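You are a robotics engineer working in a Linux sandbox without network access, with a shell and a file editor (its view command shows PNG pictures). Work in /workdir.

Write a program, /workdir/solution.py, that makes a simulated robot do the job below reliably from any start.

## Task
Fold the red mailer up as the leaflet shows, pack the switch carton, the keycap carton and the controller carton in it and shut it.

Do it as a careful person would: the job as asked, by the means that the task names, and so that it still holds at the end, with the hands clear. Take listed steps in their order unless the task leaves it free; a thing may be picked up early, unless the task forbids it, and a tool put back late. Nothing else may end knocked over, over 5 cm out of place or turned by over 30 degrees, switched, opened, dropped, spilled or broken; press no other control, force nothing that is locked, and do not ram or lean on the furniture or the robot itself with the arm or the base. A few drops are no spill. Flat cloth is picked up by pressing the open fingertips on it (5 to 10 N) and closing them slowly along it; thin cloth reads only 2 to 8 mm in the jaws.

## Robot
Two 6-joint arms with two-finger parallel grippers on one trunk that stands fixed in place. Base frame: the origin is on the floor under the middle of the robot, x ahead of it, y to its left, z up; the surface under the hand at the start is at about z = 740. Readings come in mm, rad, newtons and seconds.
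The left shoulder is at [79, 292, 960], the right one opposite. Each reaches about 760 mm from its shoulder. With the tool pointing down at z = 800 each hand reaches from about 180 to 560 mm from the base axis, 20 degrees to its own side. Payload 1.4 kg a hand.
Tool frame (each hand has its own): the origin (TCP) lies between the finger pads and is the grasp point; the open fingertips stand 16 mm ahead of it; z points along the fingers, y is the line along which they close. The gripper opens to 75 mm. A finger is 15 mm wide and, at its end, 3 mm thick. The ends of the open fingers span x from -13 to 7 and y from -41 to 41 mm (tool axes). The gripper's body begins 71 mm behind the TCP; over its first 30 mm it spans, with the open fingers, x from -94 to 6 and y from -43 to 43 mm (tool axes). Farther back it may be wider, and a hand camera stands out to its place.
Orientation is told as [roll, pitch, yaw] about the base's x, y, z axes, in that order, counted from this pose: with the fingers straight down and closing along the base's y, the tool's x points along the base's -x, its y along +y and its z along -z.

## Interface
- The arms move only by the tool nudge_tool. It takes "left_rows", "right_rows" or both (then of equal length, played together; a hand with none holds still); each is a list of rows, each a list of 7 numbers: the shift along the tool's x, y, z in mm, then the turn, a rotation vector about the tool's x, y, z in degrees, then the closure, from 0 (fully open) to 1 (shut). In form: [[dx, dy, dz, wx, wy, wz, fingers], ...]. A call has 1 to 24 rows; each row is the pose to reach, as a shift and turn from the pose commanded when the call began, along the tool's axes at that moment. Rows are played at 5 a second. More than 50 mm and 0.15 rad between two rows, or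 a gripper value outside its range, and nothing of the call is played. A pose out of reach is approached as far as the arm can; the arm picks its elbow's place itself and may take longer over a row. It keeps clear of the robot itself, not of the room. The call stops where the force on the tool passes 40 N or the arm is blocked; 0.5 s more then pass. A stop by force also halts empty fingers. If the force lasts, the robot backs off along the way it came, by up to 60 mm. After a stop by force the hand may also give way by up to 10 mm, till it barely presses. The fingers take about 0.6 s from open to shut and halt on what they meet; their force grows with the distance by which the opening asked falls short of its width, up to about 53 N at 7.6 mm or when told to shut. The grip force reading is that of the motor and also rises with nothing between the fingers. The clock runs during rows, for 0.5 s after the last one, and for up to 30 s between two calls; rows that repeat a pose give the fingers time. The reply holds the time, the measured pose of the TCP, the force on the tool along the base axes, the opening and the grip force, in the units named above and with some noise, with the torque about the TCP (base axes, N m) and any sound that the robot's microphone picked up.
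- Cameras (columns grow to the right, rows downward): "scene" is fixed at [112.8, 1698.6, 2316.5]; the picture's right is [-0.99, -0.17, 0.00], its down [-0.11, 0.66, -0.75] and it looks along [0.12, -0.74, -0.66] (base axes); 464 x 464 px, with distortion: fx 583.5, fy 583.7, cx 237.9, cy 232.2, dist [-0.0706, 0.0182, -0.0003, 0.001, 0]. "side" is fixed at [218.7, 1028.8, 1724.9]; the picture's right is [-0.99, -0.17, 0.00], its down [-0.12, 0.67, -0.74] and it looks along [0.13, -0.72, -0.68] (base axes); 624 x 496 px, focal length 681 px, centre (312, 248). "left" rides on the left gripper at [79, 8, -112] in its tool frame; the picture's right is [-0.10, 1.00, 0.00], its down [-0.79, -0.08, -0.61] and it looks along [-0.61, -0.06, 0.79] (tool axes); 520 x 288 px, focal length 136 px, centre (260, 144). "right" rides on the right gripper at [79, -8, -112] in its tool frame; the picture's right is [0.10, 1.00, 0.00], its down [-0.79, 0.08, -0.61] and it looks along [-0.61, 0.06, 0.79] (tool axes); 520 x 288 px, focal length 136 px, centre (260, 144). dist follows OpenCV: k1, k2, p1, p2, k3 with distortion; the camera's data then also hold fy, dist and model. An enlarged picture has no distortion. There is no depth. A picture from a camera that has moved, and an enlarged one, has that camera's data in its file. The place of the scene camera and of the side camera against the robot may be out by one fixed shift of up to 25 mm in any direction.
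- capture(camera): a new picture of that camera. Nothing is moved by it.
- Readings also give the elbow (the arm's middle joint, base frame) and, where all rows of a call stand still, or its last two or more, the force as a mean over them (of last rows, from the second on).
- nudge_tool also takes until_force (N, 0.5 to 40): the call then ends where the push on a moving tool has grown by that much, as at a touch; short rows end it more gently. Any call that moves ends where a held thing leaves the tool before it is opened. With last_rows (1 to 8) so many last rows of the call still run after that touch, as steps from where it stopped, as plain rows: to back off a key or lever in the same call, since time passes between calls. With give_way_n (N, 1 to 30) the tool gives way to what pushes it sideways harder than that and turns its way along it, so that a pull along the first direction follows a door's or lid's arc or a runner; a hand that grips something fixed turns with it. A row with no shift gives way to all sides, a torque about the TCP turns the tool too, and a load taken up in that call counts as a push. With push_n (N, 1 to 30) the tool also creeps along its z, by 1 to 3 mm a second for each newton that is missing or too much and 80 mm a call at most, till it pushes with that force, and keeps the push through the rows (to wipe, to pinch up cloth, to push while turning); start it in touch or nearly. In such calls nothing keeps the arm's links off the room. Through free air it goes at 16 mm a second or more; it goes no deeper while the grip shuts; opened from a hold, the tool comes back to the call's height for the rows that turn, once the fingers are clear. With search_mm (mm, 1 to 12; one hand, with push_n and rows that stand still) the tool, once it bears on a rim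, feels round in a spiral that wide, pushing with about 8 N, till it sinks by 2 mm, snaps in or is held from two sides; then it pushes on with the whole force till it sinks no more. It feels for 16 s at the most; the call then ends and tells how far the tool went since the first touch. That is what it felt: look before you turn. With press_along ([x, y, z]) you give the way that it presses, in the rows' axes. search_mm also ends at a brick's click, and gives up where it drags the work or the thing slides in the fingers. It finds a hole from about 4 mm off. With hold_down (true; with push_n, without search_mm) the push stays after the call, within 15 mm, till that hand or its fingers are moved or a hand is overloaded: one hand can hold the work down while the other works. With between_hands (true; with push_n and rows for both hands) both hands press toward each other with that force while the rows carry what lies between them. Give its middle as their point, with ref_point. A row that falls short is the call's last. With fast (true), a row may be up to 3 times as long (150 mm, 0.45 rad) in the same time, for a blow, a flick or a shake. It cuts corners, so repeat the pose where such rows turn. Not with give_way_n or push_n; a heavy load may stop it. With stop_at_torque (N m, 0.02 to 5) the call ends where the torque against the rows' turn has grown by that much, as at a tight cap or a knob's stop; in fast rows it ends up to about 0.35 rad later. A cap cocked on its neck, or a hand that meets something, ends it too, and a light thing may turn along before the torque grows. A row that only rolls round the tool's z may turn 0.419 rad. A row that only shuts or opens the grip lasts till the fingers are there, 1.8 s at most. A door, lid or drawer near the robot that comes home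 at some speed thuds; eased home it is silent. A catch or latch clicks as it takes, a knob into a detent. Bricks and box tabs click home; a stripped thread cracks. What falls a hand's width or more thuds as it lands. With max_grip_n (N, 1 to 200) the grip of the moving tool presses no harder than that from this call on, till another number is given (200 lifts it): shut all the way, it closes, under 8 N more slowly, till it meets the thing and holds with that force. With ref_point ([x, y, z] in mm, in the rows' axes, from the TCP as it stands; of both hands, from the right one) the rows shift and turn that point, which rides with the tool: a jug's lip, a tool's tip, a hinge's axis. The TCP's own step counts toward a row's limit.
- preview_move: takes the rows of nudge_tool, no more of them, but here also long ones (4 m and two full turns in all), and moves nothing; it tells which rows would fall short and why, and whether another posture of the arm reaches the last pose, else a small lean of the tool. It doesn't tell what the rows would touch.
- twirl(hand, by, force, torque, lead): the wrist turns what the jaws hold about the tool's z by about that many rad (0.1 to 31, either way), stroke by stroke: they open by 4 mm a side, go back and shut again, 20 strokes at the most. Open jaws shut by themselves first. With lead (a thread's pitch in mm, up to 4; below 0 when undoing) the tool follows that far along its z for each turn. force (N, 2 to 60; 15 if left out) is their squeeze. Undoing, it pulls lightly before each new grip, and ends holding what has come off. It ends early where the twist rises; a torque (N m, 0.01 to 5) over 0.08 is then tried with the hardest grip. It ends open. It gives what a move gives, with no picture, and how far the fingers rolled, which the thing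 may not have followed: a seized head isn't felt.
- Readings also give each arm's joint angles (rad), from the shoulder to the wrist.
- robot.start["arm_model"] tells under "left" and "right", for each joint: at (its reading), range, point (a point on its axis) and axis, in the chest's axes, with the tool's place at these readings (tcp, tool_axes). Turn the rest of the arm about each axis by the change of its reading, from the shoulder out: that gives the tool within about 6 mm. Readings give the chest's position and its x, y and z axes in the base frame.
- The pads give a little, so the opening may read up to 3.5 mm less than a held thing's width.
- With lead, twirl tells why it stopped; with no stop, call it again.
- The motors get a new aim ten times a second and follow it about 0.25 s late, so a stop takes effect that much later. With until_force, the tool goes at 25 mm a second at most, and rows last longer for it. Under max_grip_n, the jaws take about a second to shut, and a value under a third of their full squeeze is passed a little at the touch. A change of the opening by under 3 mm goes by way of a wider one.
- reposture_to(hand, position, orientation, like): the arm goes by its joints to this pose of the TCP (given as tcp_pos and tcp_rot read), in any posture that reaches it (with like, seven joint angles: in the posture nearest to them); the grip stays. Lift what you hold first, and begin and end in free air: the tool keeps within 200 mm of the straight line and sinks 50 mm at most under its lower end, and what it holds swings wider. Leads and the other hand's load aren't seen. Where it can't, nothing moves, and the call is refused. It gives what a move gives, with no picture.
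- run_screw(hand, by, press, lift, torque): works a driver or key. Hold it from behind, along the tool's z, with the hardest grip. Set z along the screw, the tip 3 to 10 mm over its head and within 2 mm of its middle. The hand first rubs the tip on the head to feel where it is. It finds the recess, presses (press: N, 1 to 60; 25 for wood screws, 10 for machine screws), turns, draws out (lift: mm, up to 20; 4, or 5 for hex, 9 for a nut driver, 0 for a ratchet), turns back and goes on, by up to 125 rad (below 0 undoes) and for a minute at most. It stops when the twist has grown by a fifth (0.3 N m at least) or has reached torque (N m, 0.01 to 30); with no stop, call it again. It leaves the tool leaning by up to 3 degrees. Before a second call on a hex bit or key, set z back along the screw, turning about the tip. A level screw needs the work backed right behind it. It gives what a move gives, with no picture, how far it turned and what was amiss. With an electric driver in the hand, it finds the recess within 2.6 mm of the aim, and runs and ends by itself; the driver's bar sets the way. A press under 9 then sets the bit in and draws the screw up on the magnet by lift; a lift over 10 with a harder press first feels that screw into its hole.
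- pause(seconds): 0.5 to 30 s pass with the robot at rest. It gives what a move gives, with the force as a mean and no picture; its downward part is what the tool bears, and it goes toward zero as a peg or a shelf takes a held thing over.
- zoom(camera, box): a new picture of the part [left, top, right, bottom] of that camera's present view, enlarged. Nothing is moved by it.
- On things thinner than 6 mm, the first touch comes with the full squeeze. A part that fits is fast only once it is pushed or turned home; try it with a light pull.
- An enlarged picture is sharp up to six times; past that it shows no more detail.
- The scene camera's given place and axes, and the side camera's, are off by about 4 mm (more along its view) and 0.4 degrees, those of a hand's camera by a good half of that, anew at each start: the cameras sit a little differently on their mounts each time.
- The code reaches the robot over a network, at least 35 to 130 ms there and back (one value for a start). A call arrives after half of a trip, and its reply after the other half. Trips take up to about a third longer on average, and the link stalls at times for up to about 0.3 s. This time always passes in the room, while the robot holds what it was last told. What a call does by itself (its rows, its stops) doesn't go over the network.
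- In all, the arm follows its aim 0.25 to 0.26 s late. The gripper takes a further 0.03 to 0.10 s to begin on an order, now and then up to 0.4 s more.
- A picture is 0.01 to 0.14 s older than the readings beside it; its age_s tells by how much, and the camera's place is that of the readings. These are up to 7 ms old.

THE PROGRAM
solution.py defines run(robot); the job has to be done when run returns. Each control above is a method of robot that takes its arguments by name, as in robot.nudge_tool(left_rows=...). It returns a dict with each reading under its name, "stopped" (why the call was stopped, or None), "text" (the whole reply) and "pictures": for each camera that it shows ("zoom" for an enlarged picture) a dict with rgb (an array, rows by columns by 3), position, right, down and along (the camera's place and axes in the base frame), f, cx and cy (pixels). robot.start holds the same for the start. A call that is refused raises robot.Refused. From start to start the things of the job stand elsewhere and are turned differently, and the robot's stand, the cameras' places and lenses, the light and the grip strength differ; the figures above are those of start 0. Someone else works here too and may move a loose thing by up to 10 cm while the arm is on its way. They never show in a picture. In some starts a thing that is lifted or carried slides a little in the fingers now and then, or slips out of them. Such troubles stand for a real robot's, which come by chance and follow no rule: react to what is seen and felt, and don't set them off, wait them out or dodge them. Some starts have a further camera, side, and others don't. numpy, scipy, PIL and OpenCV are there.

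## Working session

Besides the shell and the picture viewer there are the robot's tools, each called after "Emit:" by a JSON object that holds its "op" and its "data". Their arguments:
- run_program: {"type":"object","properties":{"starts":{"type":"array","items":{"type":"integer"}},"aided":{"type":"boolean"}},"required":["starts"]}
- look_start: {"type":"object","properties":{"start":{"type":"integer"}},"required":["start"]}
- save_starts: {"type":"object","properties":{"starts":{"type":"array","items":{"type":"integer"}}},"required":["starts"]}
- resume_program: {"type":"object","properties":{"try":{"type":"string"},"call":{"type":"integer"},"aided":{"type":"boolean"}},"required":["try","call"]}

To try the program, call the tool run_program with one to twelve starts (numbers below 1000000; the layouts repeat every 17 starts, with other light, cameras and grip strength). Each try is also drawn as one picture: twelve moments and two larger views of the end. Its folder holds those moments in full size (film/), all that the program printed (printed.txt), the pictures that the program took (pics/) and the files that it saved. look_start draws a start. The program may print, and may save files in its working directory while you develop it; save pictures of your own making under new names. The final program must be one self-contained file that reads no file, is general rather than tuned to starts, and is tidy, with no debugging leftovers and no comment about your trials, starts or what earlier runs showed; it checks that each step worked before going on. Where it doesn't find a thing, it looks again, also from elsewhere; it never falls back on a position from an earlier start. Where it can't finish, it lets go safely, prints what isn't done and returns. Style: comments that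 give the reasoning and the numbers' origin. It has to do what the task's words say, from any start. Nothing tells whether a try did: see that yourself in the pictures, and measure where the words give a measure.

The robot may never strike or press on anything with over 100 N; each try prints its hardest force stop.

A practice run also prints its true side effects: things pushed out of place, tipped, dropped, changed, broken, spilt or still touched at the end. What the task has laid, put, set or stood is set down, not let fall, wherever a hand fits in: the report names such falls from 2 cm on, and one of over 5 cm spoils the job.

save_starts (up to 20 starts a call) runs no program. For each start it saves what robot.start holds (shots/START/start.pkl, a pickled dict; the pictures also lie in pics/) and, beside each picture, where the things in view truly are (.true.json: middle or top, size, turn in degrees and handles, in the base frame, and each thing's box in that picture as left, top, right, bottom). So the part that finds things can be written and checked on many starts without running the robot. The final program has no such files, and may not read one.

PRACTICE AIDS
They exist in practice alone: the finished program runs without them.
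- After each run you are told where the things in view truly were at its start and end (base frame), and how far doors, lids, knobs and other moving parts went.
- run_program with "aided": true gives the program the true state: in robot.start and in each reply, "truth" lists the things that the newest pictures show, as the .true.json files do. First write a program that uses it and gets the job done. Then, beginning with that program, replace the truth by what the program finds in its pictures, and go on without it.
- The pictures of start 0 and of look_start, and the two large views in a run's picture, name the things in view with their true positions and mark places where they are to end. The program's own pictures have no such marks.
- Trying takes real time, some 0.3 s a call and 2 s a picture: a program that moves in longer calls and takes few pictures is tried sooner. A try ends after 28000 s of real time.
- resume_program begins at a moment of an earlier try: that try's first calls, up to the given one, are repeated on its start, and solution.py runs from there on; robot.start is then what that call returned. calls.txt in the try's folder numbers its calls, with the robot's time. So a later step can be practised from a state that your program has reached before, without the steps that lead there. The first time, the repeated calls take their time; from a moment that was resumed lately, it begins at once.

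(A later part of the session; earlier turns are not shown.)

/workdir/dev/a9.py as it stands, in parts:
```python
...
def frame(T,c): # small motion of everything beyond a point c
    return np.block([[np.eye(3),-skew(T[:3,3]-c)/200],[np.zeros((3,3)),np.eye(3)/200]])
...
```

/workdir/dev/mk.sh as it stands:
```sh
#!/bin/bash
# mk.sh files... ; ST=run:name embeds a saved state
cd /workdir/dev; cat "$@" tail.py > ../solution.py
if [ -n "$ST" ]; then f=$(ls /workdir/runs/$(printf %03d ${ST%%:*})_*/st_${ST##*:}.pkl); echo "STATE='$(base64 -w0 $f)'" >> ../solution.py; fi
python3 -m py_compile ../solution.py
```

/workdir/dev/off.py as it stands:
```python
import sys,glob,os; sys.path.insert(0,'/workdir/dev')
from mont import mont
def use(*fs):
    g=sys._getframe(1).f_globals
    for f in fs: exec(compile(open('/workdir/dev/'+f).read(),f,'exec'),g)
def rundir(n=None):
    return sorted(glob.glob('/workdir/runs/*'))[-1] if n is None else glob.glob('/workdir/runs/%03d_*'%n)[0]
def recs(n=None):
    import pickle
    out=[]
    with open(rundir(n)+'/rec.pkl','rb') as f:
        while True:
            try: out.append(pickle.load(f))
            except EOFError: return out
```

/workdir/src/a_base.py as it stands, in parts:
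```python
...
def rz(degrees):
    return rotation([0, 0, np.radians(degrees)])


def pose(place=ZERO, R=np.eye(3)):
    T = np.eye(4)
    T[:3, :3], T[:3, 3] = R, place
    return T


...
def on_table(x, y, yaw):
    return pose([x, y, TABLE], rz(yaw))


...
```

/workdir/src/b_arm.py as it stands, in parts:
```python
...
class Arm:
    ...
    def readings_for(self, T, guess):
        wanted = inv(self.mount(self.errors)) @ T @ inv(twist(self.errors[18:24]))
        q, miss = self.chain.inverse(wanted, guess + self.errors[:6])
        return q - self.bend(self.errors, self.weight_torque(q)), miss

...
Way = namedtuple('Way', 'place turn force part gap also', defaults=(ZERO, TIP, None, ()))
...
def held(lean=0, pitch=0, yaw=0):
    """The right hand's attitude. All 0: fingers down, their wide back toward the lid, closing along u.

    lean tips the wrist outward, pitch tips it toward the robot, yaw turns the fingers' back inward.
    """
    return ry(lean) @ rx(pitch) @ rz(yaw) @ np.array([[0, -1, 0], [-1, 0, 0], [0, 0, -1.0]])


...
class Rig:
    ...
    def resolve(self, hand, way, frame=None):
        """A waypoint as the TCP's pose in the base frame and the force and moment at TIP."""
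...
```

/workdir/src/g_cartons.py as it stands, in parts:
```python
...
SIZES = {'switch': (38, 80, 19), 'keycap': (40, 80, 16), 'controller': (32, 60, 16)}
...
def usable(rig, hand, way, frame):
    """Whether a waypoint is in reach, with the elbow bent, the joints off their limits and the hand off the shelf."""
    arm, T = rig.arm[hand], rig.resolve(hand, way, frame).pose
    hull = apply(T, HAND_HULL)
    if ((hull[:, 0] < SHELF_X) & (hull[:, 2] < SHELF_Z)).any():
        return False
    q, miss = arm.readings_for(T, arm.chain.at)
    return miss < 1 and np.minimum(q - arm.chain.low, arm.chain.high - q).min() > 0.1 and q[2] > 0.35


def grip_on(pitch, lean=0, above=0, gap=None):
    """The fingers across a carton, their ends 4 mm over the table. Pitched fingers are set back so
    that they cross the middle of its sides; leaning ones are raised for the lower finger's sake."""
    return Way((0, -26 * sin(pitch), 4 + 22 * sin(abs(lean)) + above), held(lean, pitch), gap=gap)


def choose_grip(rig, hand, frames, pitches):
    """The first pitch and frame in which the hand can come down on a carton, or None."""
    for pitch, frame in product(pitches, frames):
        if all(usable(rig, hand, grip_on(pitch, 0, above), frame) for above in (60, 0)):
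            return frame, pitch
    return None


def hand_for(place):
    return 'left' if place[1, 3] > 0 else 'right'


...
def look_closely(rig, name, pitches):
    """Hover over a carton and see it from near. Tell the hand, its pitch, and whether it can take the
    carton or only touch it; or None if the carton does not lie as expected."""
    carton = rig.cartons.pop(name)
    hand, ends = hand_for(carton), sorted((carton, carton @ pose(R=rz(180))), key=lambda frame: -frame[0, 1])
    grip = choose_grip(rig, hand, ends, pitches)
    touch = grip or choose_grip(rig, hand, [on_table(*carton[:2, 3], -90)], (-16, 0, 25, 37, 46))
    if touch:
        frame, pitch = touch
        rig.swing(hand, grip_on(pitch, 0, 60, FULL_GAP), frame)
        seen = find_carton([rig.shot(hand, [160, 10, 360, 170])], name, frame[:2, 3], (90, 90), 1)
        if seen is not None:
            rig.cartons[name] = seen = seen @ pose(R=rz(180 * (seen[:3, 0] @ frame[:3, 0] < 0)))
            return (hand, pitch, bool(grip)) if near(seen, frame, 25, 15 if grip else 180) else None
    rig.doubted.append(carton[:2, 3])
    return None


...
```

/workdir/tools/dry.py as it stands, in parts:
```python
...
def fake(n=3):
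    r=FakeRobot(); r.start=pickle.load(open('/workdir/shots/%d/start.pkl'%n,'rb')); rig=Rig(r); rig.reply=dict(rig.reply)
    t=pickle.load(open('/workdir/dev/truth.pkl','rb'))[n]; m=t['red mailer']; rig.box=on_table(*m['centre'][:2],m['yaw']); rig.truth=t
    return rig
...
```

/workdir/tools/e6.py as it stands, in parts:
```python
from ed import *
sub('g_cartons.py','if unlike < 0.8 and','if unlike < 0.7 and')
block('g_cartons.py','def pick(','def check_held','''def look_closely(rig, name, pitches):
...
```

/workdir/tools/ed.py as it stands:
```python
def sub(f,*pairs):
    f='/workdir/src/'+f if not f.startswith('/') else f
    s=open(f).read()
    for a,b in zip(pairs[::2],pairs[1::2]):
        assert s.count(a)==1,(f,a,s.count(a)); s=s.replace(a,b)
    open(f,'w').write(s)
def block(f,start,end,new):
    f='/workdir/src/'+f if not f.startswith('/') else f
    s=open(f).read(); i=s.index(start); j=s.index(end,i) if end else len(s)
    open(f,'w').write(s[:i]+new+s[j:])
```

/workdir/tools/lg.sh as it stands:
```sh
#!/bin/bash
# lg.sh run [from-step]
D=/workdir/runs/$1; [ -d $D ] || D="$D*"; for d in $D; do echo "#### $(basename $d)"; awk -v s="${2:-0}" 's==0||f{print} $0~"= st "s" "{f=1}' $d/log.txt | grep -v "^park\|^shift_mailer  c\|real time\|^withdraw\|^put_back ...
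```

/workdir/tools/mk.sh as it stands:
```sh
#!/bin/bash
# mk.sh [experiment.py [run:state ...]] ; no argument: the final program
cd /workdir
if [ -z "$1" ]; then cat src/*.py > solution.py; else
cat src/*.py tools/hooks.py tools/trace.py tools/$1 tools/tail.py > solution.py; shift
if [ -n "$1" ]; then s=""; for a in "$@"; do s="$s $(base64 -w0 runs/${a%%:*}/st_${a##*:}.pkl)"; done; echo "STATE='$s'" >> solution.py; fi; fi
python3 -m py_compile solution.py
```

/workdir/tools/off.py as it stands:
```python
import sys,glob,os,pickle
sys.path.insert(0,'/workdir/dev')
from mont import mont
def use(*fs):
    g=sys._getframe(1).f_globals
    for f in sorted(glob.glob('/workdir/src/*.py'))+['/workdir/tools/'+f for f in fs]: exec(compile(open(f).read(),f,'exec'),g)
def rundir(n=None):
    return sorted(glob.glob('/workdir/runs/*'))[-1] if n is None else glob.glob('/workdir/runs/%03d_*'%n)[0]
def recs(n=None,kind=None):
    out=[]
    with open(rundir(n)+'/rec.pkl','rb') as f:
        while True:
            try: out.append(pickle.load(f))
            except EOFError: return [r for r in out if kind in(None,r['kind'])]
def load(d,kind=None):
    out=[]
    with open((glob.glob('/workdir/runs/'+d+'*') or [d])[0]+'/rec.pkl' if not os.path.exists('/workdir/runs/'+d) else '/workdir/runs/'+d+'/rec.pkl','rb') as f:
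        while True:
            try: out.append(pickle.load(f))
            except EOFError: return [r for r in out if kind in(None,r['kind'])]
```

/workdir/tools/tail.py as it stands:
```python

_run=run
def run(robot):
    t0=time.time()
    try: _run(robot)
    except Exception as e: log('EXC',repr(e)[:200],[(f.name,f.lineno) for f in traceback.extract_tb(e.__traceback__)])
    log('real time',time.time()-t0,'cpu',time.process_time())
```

```bash
cd /workdir; W=250 tools/lg.sh 083_start2; cat runs/083_start2/printed.txt | head -20; cat tools/dry.py; cat tools/t18.py; cat tools/full.py
```

```text
#### 083_start2

  centre failed right
calibrate  c30 err 1 10 1.2
survey  c39 s 579 288 (-3 12 2) k 686 -201 (6 16 6) c 464 -260 (12 11 -0)
pick switch c52 p12 w37.7 s 550 326 (-0 13 1) > c58 [0.002 @439 57 -106  [st1
survey  c71 k 685 -199 (5 18 12)
XX pick keycap call 73 a pose is out of reach)
XX park keycap call 73 a pose is out of reach) > c84 [0.001 @440 57 -106 
XX slide_nearer right keycap 37 call 86 a pose is out of reach)
XX pick keycap call 86 a pose is out of reach)
XX park keycap call 86 a pose is out of reach) > c97 [0.001 @439 56 -106 
XX slide_nearer right keycap 37 call 99 a pose is out of reach)
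XX pick keycap call 99 a pose is out of reach)
XX park keycap call 99 a pose is out of reach) > c110 [0.001 @440 56 -106 
XX slide_nearer right keycap 37 call 112 a pose is out of reach)
XX pick keycap call 112 a pose is out of reach)
XX park keycap call 112 a pose is out of reach) > c123 [0.001 @440 56 -106 

While trying to put the keycap carton aside: a pose is out of reach
While trying to put the keycap carton aside: a pose is out of reach
While trying to put the keycap carton aside: a pose is out of reach
While trying to put the keycap carton aside: a pose is out of reach
Stopped: could not put the keycap carton aside. Not done: put the keycap carton aside; put the controller carton aside; lift the back wall; lift the front wall; raise the front wall; raise the back wall; fold the right ears in; fold the left ears in; roll the right side wall; roll the left side wall; pack the switch carton; pack the keycap carton; pack the controller carton; fold the tuck; fold the wings; lead the wings in; shut the lid
"""Perfect tracking with clearance notes. import and call fake(start)."""
from off import *
use('hooks.py')
os.makedirs('/tmp/dry',exist_ok=True); os.chdir('/tmp/dry')
def hand_points(open_=0.):
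    s=np.array([0,6,12,17,24,32,40,48,54,60,64,68,70]); back=np.interp(s,[0,17,32,48,60,68],[-4,-18,-30,-46,-67,-92]); th=np.interp(s,[0,13,29,49,70],[2.2,4.8,8.3,17.5,26])
    F=[];T=[]
    for si,b,t in zip(s,back,th):
        for x in np.linspace(b,6,6):
            for y in(open_/2,open_/2+t):
                for sg in(-1,1): (T if si<15 else F).append([x,sg*y,16-si])
    rails=[[x,y,z] for x in np.linspace(-94,6,7) for y in np.linspace(-43,43,7) for z in(-71,-94)]
    return [('tip',np.array(T),0),('fin',np.array(F),0),('rail',np.array(rails),0),('motor',np.array([[-44,0,z] for z in(-100,-120,-140,-160)]),30),
      ('cam',np.array([[x,0,-122] for x in(20,45,70)]),7),('cam',np.array([[88,0,-122]]),19)]
def arm_points(a,T,open_=0.):
    q,e=a.chain.inverse(T,a.q_aim); F,J,P=a.chain.forward(q); ax=J[3:,4]
    out=[(n,apply(T,p),r) for n,p,r in hand_points(open_)]
    out+=[('m5',np.array([P[4]+ax*k for k in(40,20,0,-22)]),32),('wrist',np.array([P[3],(P[3]+P[4])/2]),38),('fore',np.linspace(P[3],P[2],8),32)]
    return out,q
def poly_dist(Y,pl):
    a=pl; b=np.roll(pl,-1,0); t=b-a; D=Y[:,None,:2]-a; s=np.clip((D*t).sum(2)/((t*t).sum(1)+1e-9),0,1)
    d=np.linalg.norm(D-s[...,None]*t,axis=2).min(1)
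    cr=((a[:,1]>Y[:,1:2])!=(b[:,1]>Y[:,1:2]))&(D[...,0]<t[:,0]*D[...,1]/(t[:,1]+1e-12))
    return np.hypot(np.where(cr.sum(1)%2,0,d),Y[:,2]-1.5)-1.5
PL={n:p.outline[:,:2] for n,p in PANELS.items()}
LINK=('m5','wrist','fore')
OPT=dict(card=True,quiet=False,notes=[],skip=())
def play(s,paths,**kw):
    n=max(len(p) for p in paths.values()); worst={}; PP={k:inv(s.box@P) for k,P in panel_poses(s.fold).items()}
    def note(k,d,lim,i):
        if d<lim and d<worst.get(k,(1e9,))[0] and not any(x in k for x in OPT['skip']): worst[k]=(d,i)
    A={h:arm_points(s.arm[h],s.arm[h].aim,s.arm[h].gap)[0] for h in HANDS}
    C={h:arm_points(s.arm[h],s.arm[h].command)[0] for h in HANDS}
    for i in range(n):
        for h,p in paths.items():
            a=s.arm[h]; row=p[min(i,len(p)-1)]; a.gap=row.gap
            try: a.plan(row.pose,row.load)
            except Trouble: print('   UNREACHABLE',h,i,apply(row.pose,TIP).round()); raise
            a.q=a.q_aim; C[h],qc=arm_points(a,a.command)
            note(h[0]+'.STRAIN',-np.degrees(np.abs(qc-a.q).max()),-11.5,i)
            m=np.degrees(np.minimum(qc-a.chain.low,a.chain.high-qc)); note('%s.j%d'%(h[0],m.argmin()+1),m.min(),6,i)
            A[h]=arm_points(a,row.pose,a.gap)[0]
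            for part,X,r in A[h]:
                if part!='tip' and OPT['card']:
                    for k,I in PP.items(): note('%s.%s-%s'%(h[0],part,short(k)),poly_dist(apply(I,X),PL[k]).min()-r,3 if part=='fin' else 8,i)
                for k,T in (s.cartons.items() if OPT.get('cartons',True) else ()):
                    D=np.maximum(np.abs(apply(inv(T),X)-[0,0,9])-[40,20,10],0); note('%s.%s-%s'%(h[0],part,k),np.linalg.norm(D,axis=1).min()-r,8,i)
                note('%s.%s-table'%(h[0],part),X[:,2].min()-r-TABLE,-.7 if part=='tip' else 4,i)
                D=np.maximum(np.abs(X[:,[0,2]]-[0,823])-[160,27],0); note('%s.%s-shelf'%(h[0],part),np.linalg.norm(D,axis=1).min()-r,10,i)
            for part,X,r in C[h]:
                D=np.maximum(np.abs(X[:,[0,2]]-[0,800])-[160,50],0); note('CMD %s.%s-shelf'%(h[0],part),np.linalg.norm(D,axis=1).min()-r,15,i)
                D=np.c_[X[:,0]-60,np.abs(X[:,1])-300,np.maximum(X[:,2]-1000,0)]; note('CMD %s.%s-shoulder'%(h[0],part),np.linalg.norm(D,axis=1).min()-r,75,i)
        for (p,X,r),(_,X2,_) in zip(A['left'],C['left']):
            for (q,Y,t),(_,Y2,_) in zip(A['right'],C['right']):
                note('hands',np.linalg.norm(X[:,None]-Y,axis=2).min()-r-t,12,i)
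                if (p in LINK and q in LINK+('motor','rail')) or (q in LINK and p in('motor','rail')):
                    note('LINKS '+p+'/'+q,np.linalg.norm(X2[:,None]-Y2,axis=2).min()-r-t,(10 if 'rail' in(p,q) else 25),i)
    s.reply['t']+=n*.2+.6*np.ceil(n/24)
    if worst:
        f=sys._getframe(1)
        while os.path.basename(f.f_code.co_filename) in('b_arm.py','dry.py'): f=f.f_back
        msg='   %s:%d [%d rows] '%(f.f_code.co_name,f.f_lineno,n)+', '.join('%s %.0f@%d'%(k,*v) for k,v in worst.items()); OPT['notes'].append(msg)
        if not OPT['quiet']: print(msg)
Rig.play=play
def wait(s,t): s.reply['t']+=t
Rig.wait=wait
class FakeRobot:
    class Refused(Exception): pass
def fake(n=3):
    r=FakeRobot(); r.start=pickle.load(open('/workdir/shots/%d/start.pkl'%n,'rb')); rig=Rig(r); rig.reply=dict(rig.reply)
    t=pickle.load(open('/workdir/dev/truth.pkl','rb'))[n]; m=t['red mailer']; rig.box=on_table(*m['centre'][:2],m['yaw']); rig.truth=t
    return rig
def state(path,n=3):
    global STATE
    STATE=base64.b64encode(open('/workdir/runs/'+path,'rb').read()); r=FakeRobot(); r.start=pickle.load(open('/workdir/shots/%d/start.pkl'%n,'rb')); r.start={'text':''}; rig=restore(r); rig.reply={'t':0}; return rig
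from dry import *
rig=state('083_start2/st_1.pkl'); a=rig.arm['right']; print(a.chain.low.round(2),a.chain.high.round(2))
for p in (0,25,37,46,55):
    o=[]
    for x in range(520,760,20):
        T=rig.resolve('right',Way((0,0,16),held(0,p)),on_table(x,-200,-90)).pose; q,m=a.readings_for(T,a.chain.at); o.append('%d:%s'%(x,'%.2f'%q[2] if m<1 else '-'))
    print(p,*o)
print(rig.cartons['keycap'].round(2))
```

```bash
cd /workdir; cat src/d_see.py src/e_cal.py
```

```text
# ------------------------------------------------------------------------------ seeing the mailer

class Shot:
    """A picture, the pose of its camera, and which of its pixels show the red card."""

    def __init__(self, picture, camera):
        self.lens = {key: picture[key] for key in ('f', 'fy', 'cx', 'cy', 'dist') if key in picture}
        self.rgb, self.camera = picture['rgb'].astype('f4'), camera
        self.size = np.array(self.rgb.shape[1::-1])
        R, G, B = cv2.GaussianBlur(self.rgb, (0, 0), 0.6).transpose(2, 0, 1)
        # Ratios of colours hold in any light. The black fingers are neither card nor background:
        # they may hide either, and background has to be brighter than the card's green to count.
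        self.card = (R - G > 0.38 * R) & (R - G > 10) & (B > 0.6 * G) & (B < 1.6 * G + 5)
        self.background = (R - G < 0.25 * R) & (G > 1.15 * (np.median(G[self.card]) if self.card.any() else 40))
        self.vote = self.card.astype('f4') - self.background

    def pixel(self, X):
        """Where points in the camera's frame lie in the picture."""
        x, y = np.moveaxis(X[..., :2] / np.maximum(X[..., 2:], 1e-3), -1, 0)
        lens = self.lens
        if 'dist' in lens:
            k1, k2, p1, p2, k3 = lens['dist']
            r = np.minimum(x * x + y * y, 6)
            x, y = x * k + 2 * p1 * x * y + p2 * (r + 2 * x * x), y * k + p1 * (r + 2 * y * y) + 2 * p2 * x * y
        return np.stack([x * lens['f'] + lens['cx'], y * lens.get('fy', lens['f']) + lens['cy']], -1) - 0.5

    def at(self, image, points):
        """An image's values at a two-dimensional array of points in the base frame."""
        return sample(image, self.pixel(apply(inv(self.camera), points)))


def sample(image, xy):
    """An image's values between its pixels; 0 outside of it."""
    return cv2.remap(image.astype('f4'), np.clip(xy, -9, 9999).astype('f4'), None, cv2.INTER_LINEAR)


def seen_faces(view, fold):
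    """The panels' poses in a camera, each moved to the face of the card that the camera sees."""
    poses = [view @ T for T in panel_poses(fold).values()]
    return [T @ pose([0, 0, CARD * (-T[:3, 2] @ T[:3, 3] > CARD / 2)]) for T in poses]


def silhouette(shot, faces):
    mask = np.zeros(shot.card.shape, 'u1')
    X = place_rim(faces, RIM)
    xy = np.round(shot.pixel(X).clip(-9999, 9999) * 16).astype('i4')
    for index in np.unique(RIM_PANEL[X[:, 2] > 10]):
        cv2.fillPoly(mask, [xy[(RIM_PANEL == index) & (X[:, 2] > 10)]], 1, shift=4)
    return cv2.morphologyEx(mask, cv2.MORPH_CLOSE, np.ones((3, 3), 'u1'))


def overlap(shots, box, fold):
    """Card pixels that the model covers less the background pixels that it covers."""
    return sum(shot.vote[silhouette(shot, seen_faces(inv(shot.camera) @ box, fold)) > 0].sum() for shot in shots)


def mismatch(shots, box, fold):
    """The share of the mailer's picture that the model gets wrong by more than a pixel or two."""
    wrong = area = 0
    for shot in shots:
        mask = silhouette(shot, seen_faces(inv(shot.camera) @ box, fold))
        # Cut edges, print on the lid and cartons in the tray are gaps in the red, and no mismatch.
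        margin = np.ones((5, 5), 'u1')
        bridged = cv2.morphologyEx(shot.card.astype('u1'), cv2.MORPH_CLOSE, margin)
        outlines = cv2.findContours(bridged, cv2.RETR_EXTERNAL, cv2.CHAIN_APPROX_SIMPLE)[0]
        filled = cv2.drawContours(np.zeros_like(mask), outlines, -1, 1, -1)
        patches = cv2.connectedComponents(filled)[1]
        card = np.isin(patches, patches[(mask & filled) > 0])
        wrong += (card & ~cv2.dilate(mask, margin).astype(bool)).sum()
        wrong += (shot.background & ~card & cv2.erode(mask, margin).astype(bool)).sum()
        area += (card & (mask > 0)).sum()
    return (wrong + 50) / (area + 50)


def search_box(shots, box, fold, span, turn):
    """The pose within a span (mm) and a turn of `box` that puts most of the model's points on card."""
    points = place_rim(panel_poses(fold).values(), RIM - np.resize([3, 12, 22], (len(RIM), 1)) * RIM_OUT)[::5]
    x, y, yaw = *box[:2, 3], yaw_of(box)
    step, swing = min(20, span / 3), min(8, turn / 2)
    for _ in range(3):
        shifts = np.array([(x + dx, y + dy, TABLE) for dx, dy in product(np.arange(-span, span + 0.1, step), repeat=2)])
        yaws = yaw + np.arange(-turn, turn + 0.1, swing)
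        votes = [cv2.GaussianBlur(shot.vote, (0, 0), 0.5 + step / 6) for shot in shots]
        scores = np.array([sum(shot.at(vote, shifts[:, None] + points @ rz(angle).T).sum(1)
                               for shot, vote in zip(shots, votes)) for angle in yaws])
        best_yaw, best_shift = np.unravel_index(scores.argmax(), scores.shape)
        x, y, yaw = *shifts[best_shift, :2], yaws[best_yaw]
        span, turn, step, swing = step, swing, step / 3, swing / 3
    return on_table(x, y, yaw)


def edge_offsets(shot, view, fold, reach):
    """The model's outline points: their numbers, places in the camera, picture normals, and how many
    pixels farther out the edge of the card is seen."""
    faces = seen_faces(view, fold)
    X = place_rim(faces, RIM)
    xy = shot.pixel(X)
    along = shot.pixel(place_rim(faces, RIM + np.cross(RIM_OUT, [0, 0, 1]))) - xy
    outward = shot.pixel(place_rim(faces, RIM + RIM_OUT)) - xy
    normal = along[:, ::-1] * [1, -1] / (np.linalg.norm(along, axis=1)[:, None] + 1e-9)
    normal *= np.sign((normal * outward).sum(1))[:, None]
    inside = sample(silhouette(shot, faces), xy[:, None] + np.array([-4, -2, 2, 3.5, 5, 7])[:, None] * normal[:, None]) > 0.5
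    used = np.flatnonzero((X[:, 2] > 20) & (xy > 3).all(1) & (xy < shot.size - 4).all(1)
                          & inside[:, :2].all(1) & ~inside[:, 2:].any(1))
    if not len(used):
        return used, X[used], normal[used], np.zeros(0)
    # Along each normal, in half pixels: the steepest fall of redness with card before it and
    # background behind it, nearer ones preferred.
    offsets = np.arange(-reach - 6, reach + 8.1, 0.5)
    line = xy[used, None] + offsets[:, None] * normal[used, None]
    red = sample(shot.rgb[..., 0] - shot.rgb[..., 1], line)
    card, background = sample(shot.card, line) > 0.5, sample(shot.background, line) > 0.5
    k = np.arange(12, len(offsets) - 16)
    fall = red[:, k - 2] + red[:, k - 1] - red[:, k + 1] - red[:, k + 2]
    is_edge = card[:, k - 5] & ~card[:, k + 5] & (background[:, k + 8] | background[:, k + 15])
    score = fall * is_edge * (1 - 0.5 * np.abs(offsets[k]) / reach)
    around = np.clip(score.argmax(1)[:, None] + np.arange(-3, 4), 0, len(k) - 1)
    fall = np.take_along_axis(fall, around, 1)
    weight = np.maximum(fall - 0.3 * fall[:, 3:4], 0)
    found = (weight * offsets[k][around]).sum(1) / (weight.sum(1) + 1e-9)
    good = score.max(1) > 5
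    return used[good], X[used[good]], normal[used[good]], found[good]


Fit = namedtuple('Fit', 'box fold cameras points scatter covariance')


def fit_edges(shots, box, fold, doubt, box_doubt=(50, 0.5), camera_doubt=(0.7, 0.003), reaches=(10, 6, 4, 3, 2, 2)):
    """Fit the model's outline to the card's edges. `doubt` names creases and how far each may be
    off; the other two tell that (mm, rad) for the mailer's pose and for the cameras."""
    fold, cameras = {**dict.fromkeys(doubt, 0.0), **fold}, [shot.camera for shot in shots]
    own = 3 + len(doubt)
    spread = np.r_[box_doubt[0], box_doubt, np.radians(list(doubt.values())), np.tile(np.repeat(camera_doubt, 3), len(shots))]
    total = np.zeros(len(spread))
    for reach in reaches:
        poses, slopes, offsets = panel_poses(fold), [], []
        for i, (shot, camera) in enumerate(zip(shots, cameras)):
            view = inv(camera) @ box
            used, X, normal, found = edge_offsets(shot, view, fold, reach)
            per_mm = shot.lens['f'] * np.c_[normal / X[:, 2:], -(normal * X[:, :2]).sum(1) / X[:, 2] ** 2]
            J = np.zeros((len(used), len(spread)))
            J[:, :2] = per_mm @ view[:3, :2]
            J[:, 2] = (np.cross(view[:3, 2], X - view[:3, 3]) * per_mm).sum(1)
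            for j, name in enumerate(doubt):
                (point, axis), T = crease(name), view @ poses[name]
                J[:, 3 + j] = (np.cross(T[:3, :3] @ axis, X - apply(T, point)) * per_mm).sum(1) * RIM_MOVED_BY[name][used]
            J[:, own + 6 * i:own + 6 * i + 6] = -np.c_[per_mm, np.cross(X, per_mm)]
            slopes.append(J)
            offsets.append(found)
        J, found = np.vstack(slopes), np.concatenate(offsets)
        if len(found) < 20:
            return Fit(box, fold, cameras, 0, np.inf, np.diag(spread ** 2))
        step = np.zeros(len(spread))
        for tolerance in (reach, reach / 2, reach / 4, max(0.3, reach / 6)):      # false edges lose weight
            weight = 4 / reach ** 2 / (1 + ((found - J @ step) / tolerance) ** 2)
            covariance = np.linalg.inv(J.T @ (J * weight[:, None]) + np.diag(spread ** -2))
            step = covariance @ (J.T @ (weight * found) - total / spread ** 2)
        total += step
        box = box @ pose([*step[:2], 0], rotation([0, 0, step[2]]))
        fold.update({name: fold[name] + np.degrees(turn) for name, turn in zip(doubt, step[3:])})
        cameras = [camera @ twist(step[own + 6 * i:own + 6 * i + 6]) for i, camera in enumerate(cameras)]
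    left = np.abs(found - J @ step)
    return Fit(box, fold, cameras, int((left < 1).sum()), np.median(left), covariance)


# ------------------------------------------------------------------------------------- calibration
# The readings are off by some millimetres and degrees, and folding needs about a millimetre. The
# flat blank is a large target of known shape: seen from several postures it gives each arm's errors.

# (u, x, z) of the fingertips and (lean, pitch, yaw): postures like those of the work itself.
CALIBRATION_VIEWS = (((150, 300, 110), (10, 0, 20)), ((140, 270, 80), (30, 0, 90)), ((150, 390, 70), (35, 17, 90)),
                     ((190, 440, 110), (60, 0, 80)), ((170, 410, 60), (52, 26, 0)), ((170, 380, 70), (40, 0, -55)),
                     ((150, 470, 80), (8, 28, -10)), ((240, 380, 150), (10, 15, 0)))
ANYWHERE = on_table(360, 0, 0), {}, 200, 180      # a search for the flat blank over all that the hands reach
FINGER_CORNERS = np.array([[7.3, -38.6, 13], [7.3, 38.6, 13]])      # the open fingers' topmost points in a picture


def centre_camera(rig, hand):
    """Correct the camera's place on the hand by where it sees the open fingertips."""
    arm, shot = rig.arm[hand], rig.shot(hand, [205, 105, 315, 165])
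    red = cv2.GaussianBlur(shot.rgb[..., 0], (0, 0), 1)     # table and card are both bright in red

    def expected(shift):
        return shot.pixel(apply(inv(arm.camera), FINGER_CORNERS + shift))

    seen = []
    for x, y in expected(ZERO).astype(int):
        left, top = max(0, x - 45), max(0, y - 45)
        window = red[top:y + 60, left:x + 45]
        dark = window < (np.median(window[:12]) + np.percentile(window[-30:], 15)) / 2
        count, labels, sizes, _ = cv2.connectedComponentsWithStats(dark.astype('u1'))
        if count < 2:
            return False
        rows, columns = np.nonzero(labels == 1 + sizes[1:, cv2.CC_STAT_AREA].argmax())
        seen.append([left + columns[rows <= rows.min() + 3].mean(), top + rows.min() - 0.5])
    fit = least_squares(lambda shift: (expected(shift) - seen).ravel(), ZERO)
    if np.abs(fit.x).max() > 8 or np.abs(fit.fun).max() > 4:
        return False
    arm.camera = pose(-fit.x) @ arm.camera
    return True


# The arm's readings and weight torques, the camera's pose against the blank, and what turns an error
# of that pose into multiples of its spread.
View = namedtuple('View', 'hand q torque camera weight')


def view_blank(rig, hand):
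    """See the flat blank where it was last seen or else anywhere before the robot. None if it fails."""
    arm, shot = rig.arm[hand], rig.shot(hand)
    read = shot.camera
    for search in ((rig.box, {}, 30, 8), ANYWHERE):
        shot.camera = read
        guess = search_box([shot], *search)
        fit = fit_edges([shot], guess, {}, {}, (0.01, 1e-5), (30, 0.1), (24, 16, 12, 8, 5, 3, 2, 2, 2))
        shot.camera = fit.cameras[0]
        if fit.points > 60 and fit.scatter < 0.3 and mismatch([shot], fit.box, {}) < 0.04:
            rig.box = guess
            # On top of the fit's own spread, an arm repeats itself to 0.5 mm and 0.002 rad.
            covariance = fit.covariance[3:, 3:] + np.diag(np.repeat([0.5, 0.002], 3) ** 2)
            return View(hand, arm.q, arm.weight_torque(arm.q), inv(fit.box) @ shot.camera,
                        np.linalg.inv(np.linalg.cholesky(covariance)))
    return None


def solve_errors(rig, views):
    """Fit both arms' errors and the blank's pose to the views; tell how far each view is off."""
    count = len(ERROR_MEAN)

    def unpack(x):
        errors = {hand: ERROR_MEAN + ERROR_SPREAD * x[i * count:(i + 1) * count] for i, hand in enumerate(HANDS)}
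        return errors, rig.box @ pose([*x[-3:-1], 0], rz(x[-1]))

    def misses(x):
        errors, box = unpack(x)
        cameras = [rig.arm[v.hand].pose_with(errors[v.hand], v.q, v.torque) @ rig.arm[v.hand].camera for v in views]
        return np.concatenate([x[:-3]] + [view.weight @ difference(inv(box @ view.camera) @ camera, np.eye(4))
                                          for view, camera in zip(views, cameras)])

    fit = least_squares(misses, np.zeros(2 * count + 3), method='lm', ftol=1e-3)
    return (*unpack(fit.x), np.linalg.norm(fit.fun[2 * count:].reshape(-1, 6), axis=1))


def calibrate(rig):
    """Find the flat blank and, from it, the errors of both arms."""
    views, centred = [], set()
    rig.box = search_box([rig.shot(hand) for hand in HANDS], *ANYWHERE)
    rig.mirror(Way((200, 300, 190), held(), gap=FULL_GAP), frame=AHEAD)
    for place, attitude in CALIBRATION_VIEWS:
        way = Way(place, held(*attitude))
        rig.move_both({hand: [way._replace(gap=0 if hand in centred else FULL_GAP), way] for hand in HANDS}, AHEAD)
        centred |= {hand for hand in HANDS if hand not in centred and centre_camera(rig, hand)}
        views += filter(None, [view_blank(rig, hand) for hand in HANDS])
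    # Views that disagree with the rest are dropped one by one.
    while len(centred) == 2 and all(sum(view.hand == hand for view in views) >= 6 for hand in HANDS):
        errors, box, off = solve_errors(rig, views)
        if off.max() < 5:
            rig.box = box
            for hand, arm in rig.arm.items():
                arm.errors = errors[hand]
                arm.aim = arm.true_pose(arm.q_aim)
            return
        views.pop(off.argmax())
    raise Trouble('the flat mailer was not seen well enough')
```

```bash
cd /workdir/tools; cat > t19.py <<'E'
from dry import *
T=pickle.load(open('/workdir/dev/truth.pkl','rb'))
rig=fake(3)
for n in sorted(T):
    if n>16: break
    o=[]
    for k in SIZES:
        e=T[n][k+' carton']; c=on_table(*e['centre'][:2],e['yaw']-90); h=hand_for(c); a=rig.arm[h]
        ends=sorted((c, c @ pose(R=rz(180))), key=lambda frame: -frame[0, 1])
        g=choose_grip(rig,h,ends,(0,12,25,37))
        if g:
            q=[a.readings_for(rig.resolve(h,grip_on(g[1],0,ab),g[0]).pose,a.chain.at)[0][2] for ab in (60,0)]
            s='p%d q%.2f'%(g[1],min(q))
        else: s='touch'
        o.append('%s %4.0f %4.0f %4.0f %-10s'%(k[0],*e['centre'][:2],e['yaw'],s))
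    print('%2d'%n,*o, [ (k,np.round(v['centre'][:2]).tolist()) for k,v in T[n].items() if 'leaflet' in k][:1])
E
python3 t19.py
```

```text
 0 s  330  392  172 p0 q2.03   k  537 -183 -163 p12 q1.11  c  434 -224  -14 p0 q1.51   []
 1 s  542  194  102 p0 q0.68   k  513 -329  -41 p0 q0.98   c  401 -313  -67 p0 q1.85   []
 2 s  582  276  173 p12 q0.76  k  680 -217  -28 p37 q0.65  c  452 -271   31 p0 q1.44   []
 3 s  493  246 -125 p0 q1.26   k  352 -318 -103 p0 q2.14   c  471 -212 -173 p0 q1.21   []
 4 s  428  232 -150 p0 q1.60   k  439 -286  158 p0 q1.53   c  204 -381   86 touch      []
 5 s  464  201   40 p0 q1.37   k  483 -429   98 p0 q1.23   c  359 -440  160 p0 q1.79   []
 6 s  481  258   28 p0 q1.24   k  305 -359  104 p0 q2.26   c  474 -413 -112 p0 q1.42   []
 7 s  564  121  -76 p25 q0.95  k  475 -419 -166 p0 q1.16   c  343 -302  -64 p0 q2.13   []
 8 s  546  211 -101 p0 q0.92   k  482 -353 -162 p0 q1.20   c  521 -196  172 p0 q0.66   []
 9 s  326  309  -44 p0 q2.16   k  530 -195  -87 p0 q1.12   c  358 -159   40 p0 q1.80   []
10 s  447  299   53 p0 q1.56   k  494 -269   56 p0 q1.22   c  220 -316   38 touch      []
11 s  415  351 -142 p0 q1.66   k  401 -231 -123 p0 q1.76   c  402 -333 -132 p0 q1.81   []
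12 s  469  347   -4 p0 q1.28   k  483 -300  -73 p0 q1.41   c  387 -328 -169 p0 q1.81   []
13 s  605  250   71 touch      k  465 -274  127 p0 q1.45   c  263 -231 -102 p0 q2.41   []
14 s  536  284  168 p0 q0.53   k  541 -280   -1 p12 q1.19  c  357 -327 -106 p0 q2.11   []
15 s  637  331  -59 p37 q0.52  k  496 -133   67 p0 q0.88   c  586 -184   20 p12 q0.39  []
16 s  611  299  -78 touch      k  521 -307   53 p0 q1.00   c  425 -283   36 p0 q1.63   []
```

```bash
cd /workdir/tools; cat > e_tmp.py <<'E'
from ed import *
sub('g_cartons.py',
'''    """Whether a waypoint is in reach, with the elbow bent, the joints off their limits and the hand off the shelf."""''',
'''    """Whether a waypoint keeps the hand off the shelf, the joints off their limits and 30 mm of reach to
    spare (the elbow bent by 0.7 rad): a carton seen from near may lie a little elsewhere."""''',
'and q[2] > 0.35','and q[2] > 0.7',
'''def hand_for(place):''',
'''def choose_touch(rig, hand, carton):
    """Likewise for a fingertip on the carton's middle. Beyond 52 degrees the camera would meet the table."""
    frame = on_table(*carton[:2, 3], -90)
    for pitch in (-16, 0, 25, 37, 46, 52):
        if all(usable(rig, hand, Way((0, 0, z), held(0, pitch)), frame) for z in (60, 10)):
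            return frame, pitch
    return None


def hand_for(place):''',
'''choose_grip(rig, hand, [on_table(*carton[:2, 3], -90)], (-16, 0, 25, 37, 46))''','choose_touch(rig, hand, carton)')
E
python3 e_tmp.py; python3 t19.py; python3 t17.py 2>&1 | cut -c1-220
```

```text
 0 s  330  392  172 p0 q2.03   k  537 -183 -163 p12 q1.11  c  434 -224  -14 p0 q1.51   []
 1 s  542  194  102 p0 q1.12   k  513 -329  -41 p0 q0.98   c  401 -313  -67 p0 q1.85   []
 2 s  582  276  173 p12 q0.76  k  680 -217  -28 touch      c  452 -271   31 p0 q1.44   []
 3 s  493  246 -125 p0 q1.26   k  352 -318 -103 p0 q2.14   c  471 -212 -173 p0 q1.21   []
 4 s  428  232 -150 p0 q1.60   k  439 -286  158 p0 q1.53   c  204 -381   86 touch      []
 5 s  464  201   40 p0 q1.37   k  483 -429   98 p0 q1.23   c  359 -440  160 p0 q1.79   []
 6 s  481  258   28 p0 q1.24   k  305 -359  104 p0 q2.26   c  474 -413 -112 p0 q1.42   []
 7 s  564  121  -76 p25 q0.95  k  475 -419 -166 p0 q1.16   c  343 -302  -64 p0 q2.13   []
 8 s  546  211 -101 p0 q0.92   k  482 -353 -162 p0 q1.20   c  521 -196  172 p12 q1.26  []
 9 s  326  309  -44 p0 q2.16   k  530 -195  -87 p0 q1.12   c  358 -159   40 p0 q1.80   []
10 s  447  299   53 p0 q1.56   k  494 -269   56 p0 q1.22   c  220 -316   38 touch      []
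11 s  415  351 -142 p0 q1.66   k  401 -231 -123 p0 q1.76   c  402 -333 -132 p0 q1.81   []
12 s  469  347   -4 p0 q1.28   k  483 -300  -73 p0 q1.41   c  387 -328 -169 p0 q1.81   []
13 s  605  250   71 touch      k  465 -274  127 p0 q1.45   c  263 -231 -102 p0 q2.41   []
14 s  536  284  168 p12 q1.23  k  541 -280   -1 p12 q1.19  c  357 -327 -106 p0 q2.11   []
15 s  637  331  -59 touch      k  496 -133   67 p0 q0.88   c  586 -184   20 p25 q1.26  []
16 s  611  299  -78 touch      k  521 -307   53 p0 q1.00   c  425 -283   36 p0 q1.63   []
#### 2
   pick:147 [5 rows] l.tip-switch 0@2, l.fin-switch 1@3
   pick:148 [4 rows] l.tip-switch 0@0, l.fin-switch 1@0
   slide_nearer:111 [22 rows] r.tip-keycap 0@10
   slid keycap 37 [ 596. -272.]
   pick:147 [4 rows] r.tip-keycap 0@1, r.fin-keycap 0@2
   pick:148 [4 rows] r.tip-keycap 0@0, r.fin-keycap 0@0
   pick:147 [5 rows] r.tip-controller 0@2, r.fin-controller 2@3
   pick:148 [4 rows] r.tip-controller 0@0, r.fin-controller 2@0
#### 4
   pick:147 [5 rows] l.tip-switch 0@2, l.fin-switch 2@3
   pick:148 [4 rows] l.tip-switch 0@0, l.fin-switch 2@0
   pick:147 [4 rows] r.tip-keycap 0@1, r.fin-keycap 2@2
   pick:148 [4 rows] r.tip-keycap 0@0, r.fin-keycap 2@0
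   slide_nearer:111 [22 rows] r.tip-controller 0@10
   slid controller -16 [ 304. -378.]
   pick:147 [5 rows] r.tip-controller 0@2, r.fin-controller 2@3
   pick:148 [4 rows] r.tip-controller 0@0, r.fin-controller 2@0
#### 10
   pick:147 [5 rows] l.tip-switch 0@2, l.fin-switch 2@3
   pick:148 [4 rows] l.tip-switch 0@0, l.fin-switch 2@0
   pick:147 [4 rows] r.tip-keycap 0@1, r.fin-keycap 2@2
   pick:148 [4 rows] r.tip-keycap 0@0, r.fin-keycap 2@0
   slide_nearer:111 [22 rows] r.tip-controller 0@10
   slid controller -16 [ 317. -342.]
   pick:147 [5 rows] r.tip-controller 0@2, r.fin-controller 2@3
   pick:148 [4 rows] r.tip-controller 0@0, r.fin-controller 2@0
#### 13
   slide_nearer:111 [22 rows] l.tip-switch 0@10
   slid switch 25 [525. 310.]
   pick:147 [5 rows] l.tip-switch 0@2, l.fin-switch 2@3
   pick:148 [4 rows] l.tip-switch 0@0, l.fin-switch 2@0
   set_down:167 [4 rows] l.tip-switch 5@0, l.fin-switch 4@0
   pick:147 [4 rows] r.tip-keycap 0@1, r.fin-keycap 2@2
   pick:148 [4 rows] r.tip-keycap 0@0, r.fin-keycap 2@0
   pick:147 [5 rows] r.tip-controller 0@2, r.fin-controller 2@3
   pick:148 [4 rows] r.tip-controller 0@0, r.fin-controller 2@0
#### 15
   slide_nearer:111 [22 rows] l.tip-switch 0@10
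   slid switch 25 [539. 353.]
   pick:147 [5 rows] l.tip-switch 0@2, l.fin-switch 2@3
   pick:148 [4 rows] l.tip-switch 0@0, l.fin-switch 2@0
   set_down:167 [4 rows] l.tip-switch 1@0, l.fin-switch 2@0
   pick:147 [4 rows] r.tip-keycap 0@1, r.fin-keycap 2@2
   pick:148 [4 rows] r.tip-keycap 0@0, r.fin-keycap 2@0
   pick:147 [5 rows] r.tip-controller 0@2, r.fin-controller 0@3
   pick:148 [4 rows] r.tip-controller 0@0, r.fin-controller 0@0
#### 16
   slide_nearer:111 [22 rows] l.tip-switch 0@10
   slid switch 25 [520. 340.]
   pick:147 [5 rows] l.tip-switch 0@2, l.fin-switch 2@3
   pick:148 [4 rows] l.tip-switch 0@0, l.fin-switch 2@0
   set_down:167 [4 rows] l.tip-switch 0@0, l.fin-switch 2@0
   pick:147 [4 rows] r.tip-keycap 0@1, r.fin-keycap 2@2
   pick:148 [4 rows] r.tip-keycap 0@0, r.fin-keycap 2@0
   pick:147 [5 rows] r.tip-controller 0@2, r.fin-controller 2@3
   pick:148 [4 rows] r.tip-controller 0@0, r.fin-controller 2@0
   shift_mailer:165 [4 rows] r.fin-ro 1@0, r.fin-rt -0@0, r.fin-ri 1@0, r.fin-rfe -1@0
   shift_mailer:167 [6 rows] r.fin-lid -1@0, r.fin-rt -1@2, r.fin-ri -1@1, r.fin-rw -0@0, r.rail-lid 3@0, r.rail-tuck 7@0, r.rail-rw 3@0, r.fin-ro -0@2, r.fin-rfe -1@2
   shift_mailer:168 [7 rows] r.fin-ro -0@0, r.fin-rt -0@0, r.fin-ri -0@0, r.fin-rfe 3@0
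   shift_mailer:165 [4 rows] r.fin-ro 1@0, r.fin-rt -0@0, r.fin-ri 1@0, r.fin-rfe -1@0
   shift_mailer:167 [6 rows] r.fin-front 2@2, r.fin-ro 0@2, r.fin-rt -0@3, r.fin-rfe -1@3, r.fin-ri 1@3
   shift_mailer:168 [7 rows] r.fin-ro -0@0, r.fin-rt -0@0, r.fin-ri -0@0, r.fin-rfe 3@0
   shift_mailer:165 [4 rows] r.fin-ro 1@0, r.fin-rt -0@0, r.fin-ri 1@0, r.fin-rfe -1@0
   shift_mailer:167 [6 rows] r.fin-lid -1@1, r.rail-lid -1@0, r.rail-tuck -1@1, r.rail-rw -0@1, r.motor-lid -8@0, r.motor-tuck -8@0, r.m5-tuck -5@0, r.fin-rw -1@2, r.fin-rt -0@3, r.fin-ri 1@3, r.fin-ro 1@3, r.fin-rfe -1@
   shift_mailer:168 [7 rows] r.fin-ro -0@0, r.fin-rt -0@0, r.fin-ri -0@0, r.fin-rfe 3@0
```

```bash
cd /workdir; tools/mk.sh full.py
```

```text
(no output)
```

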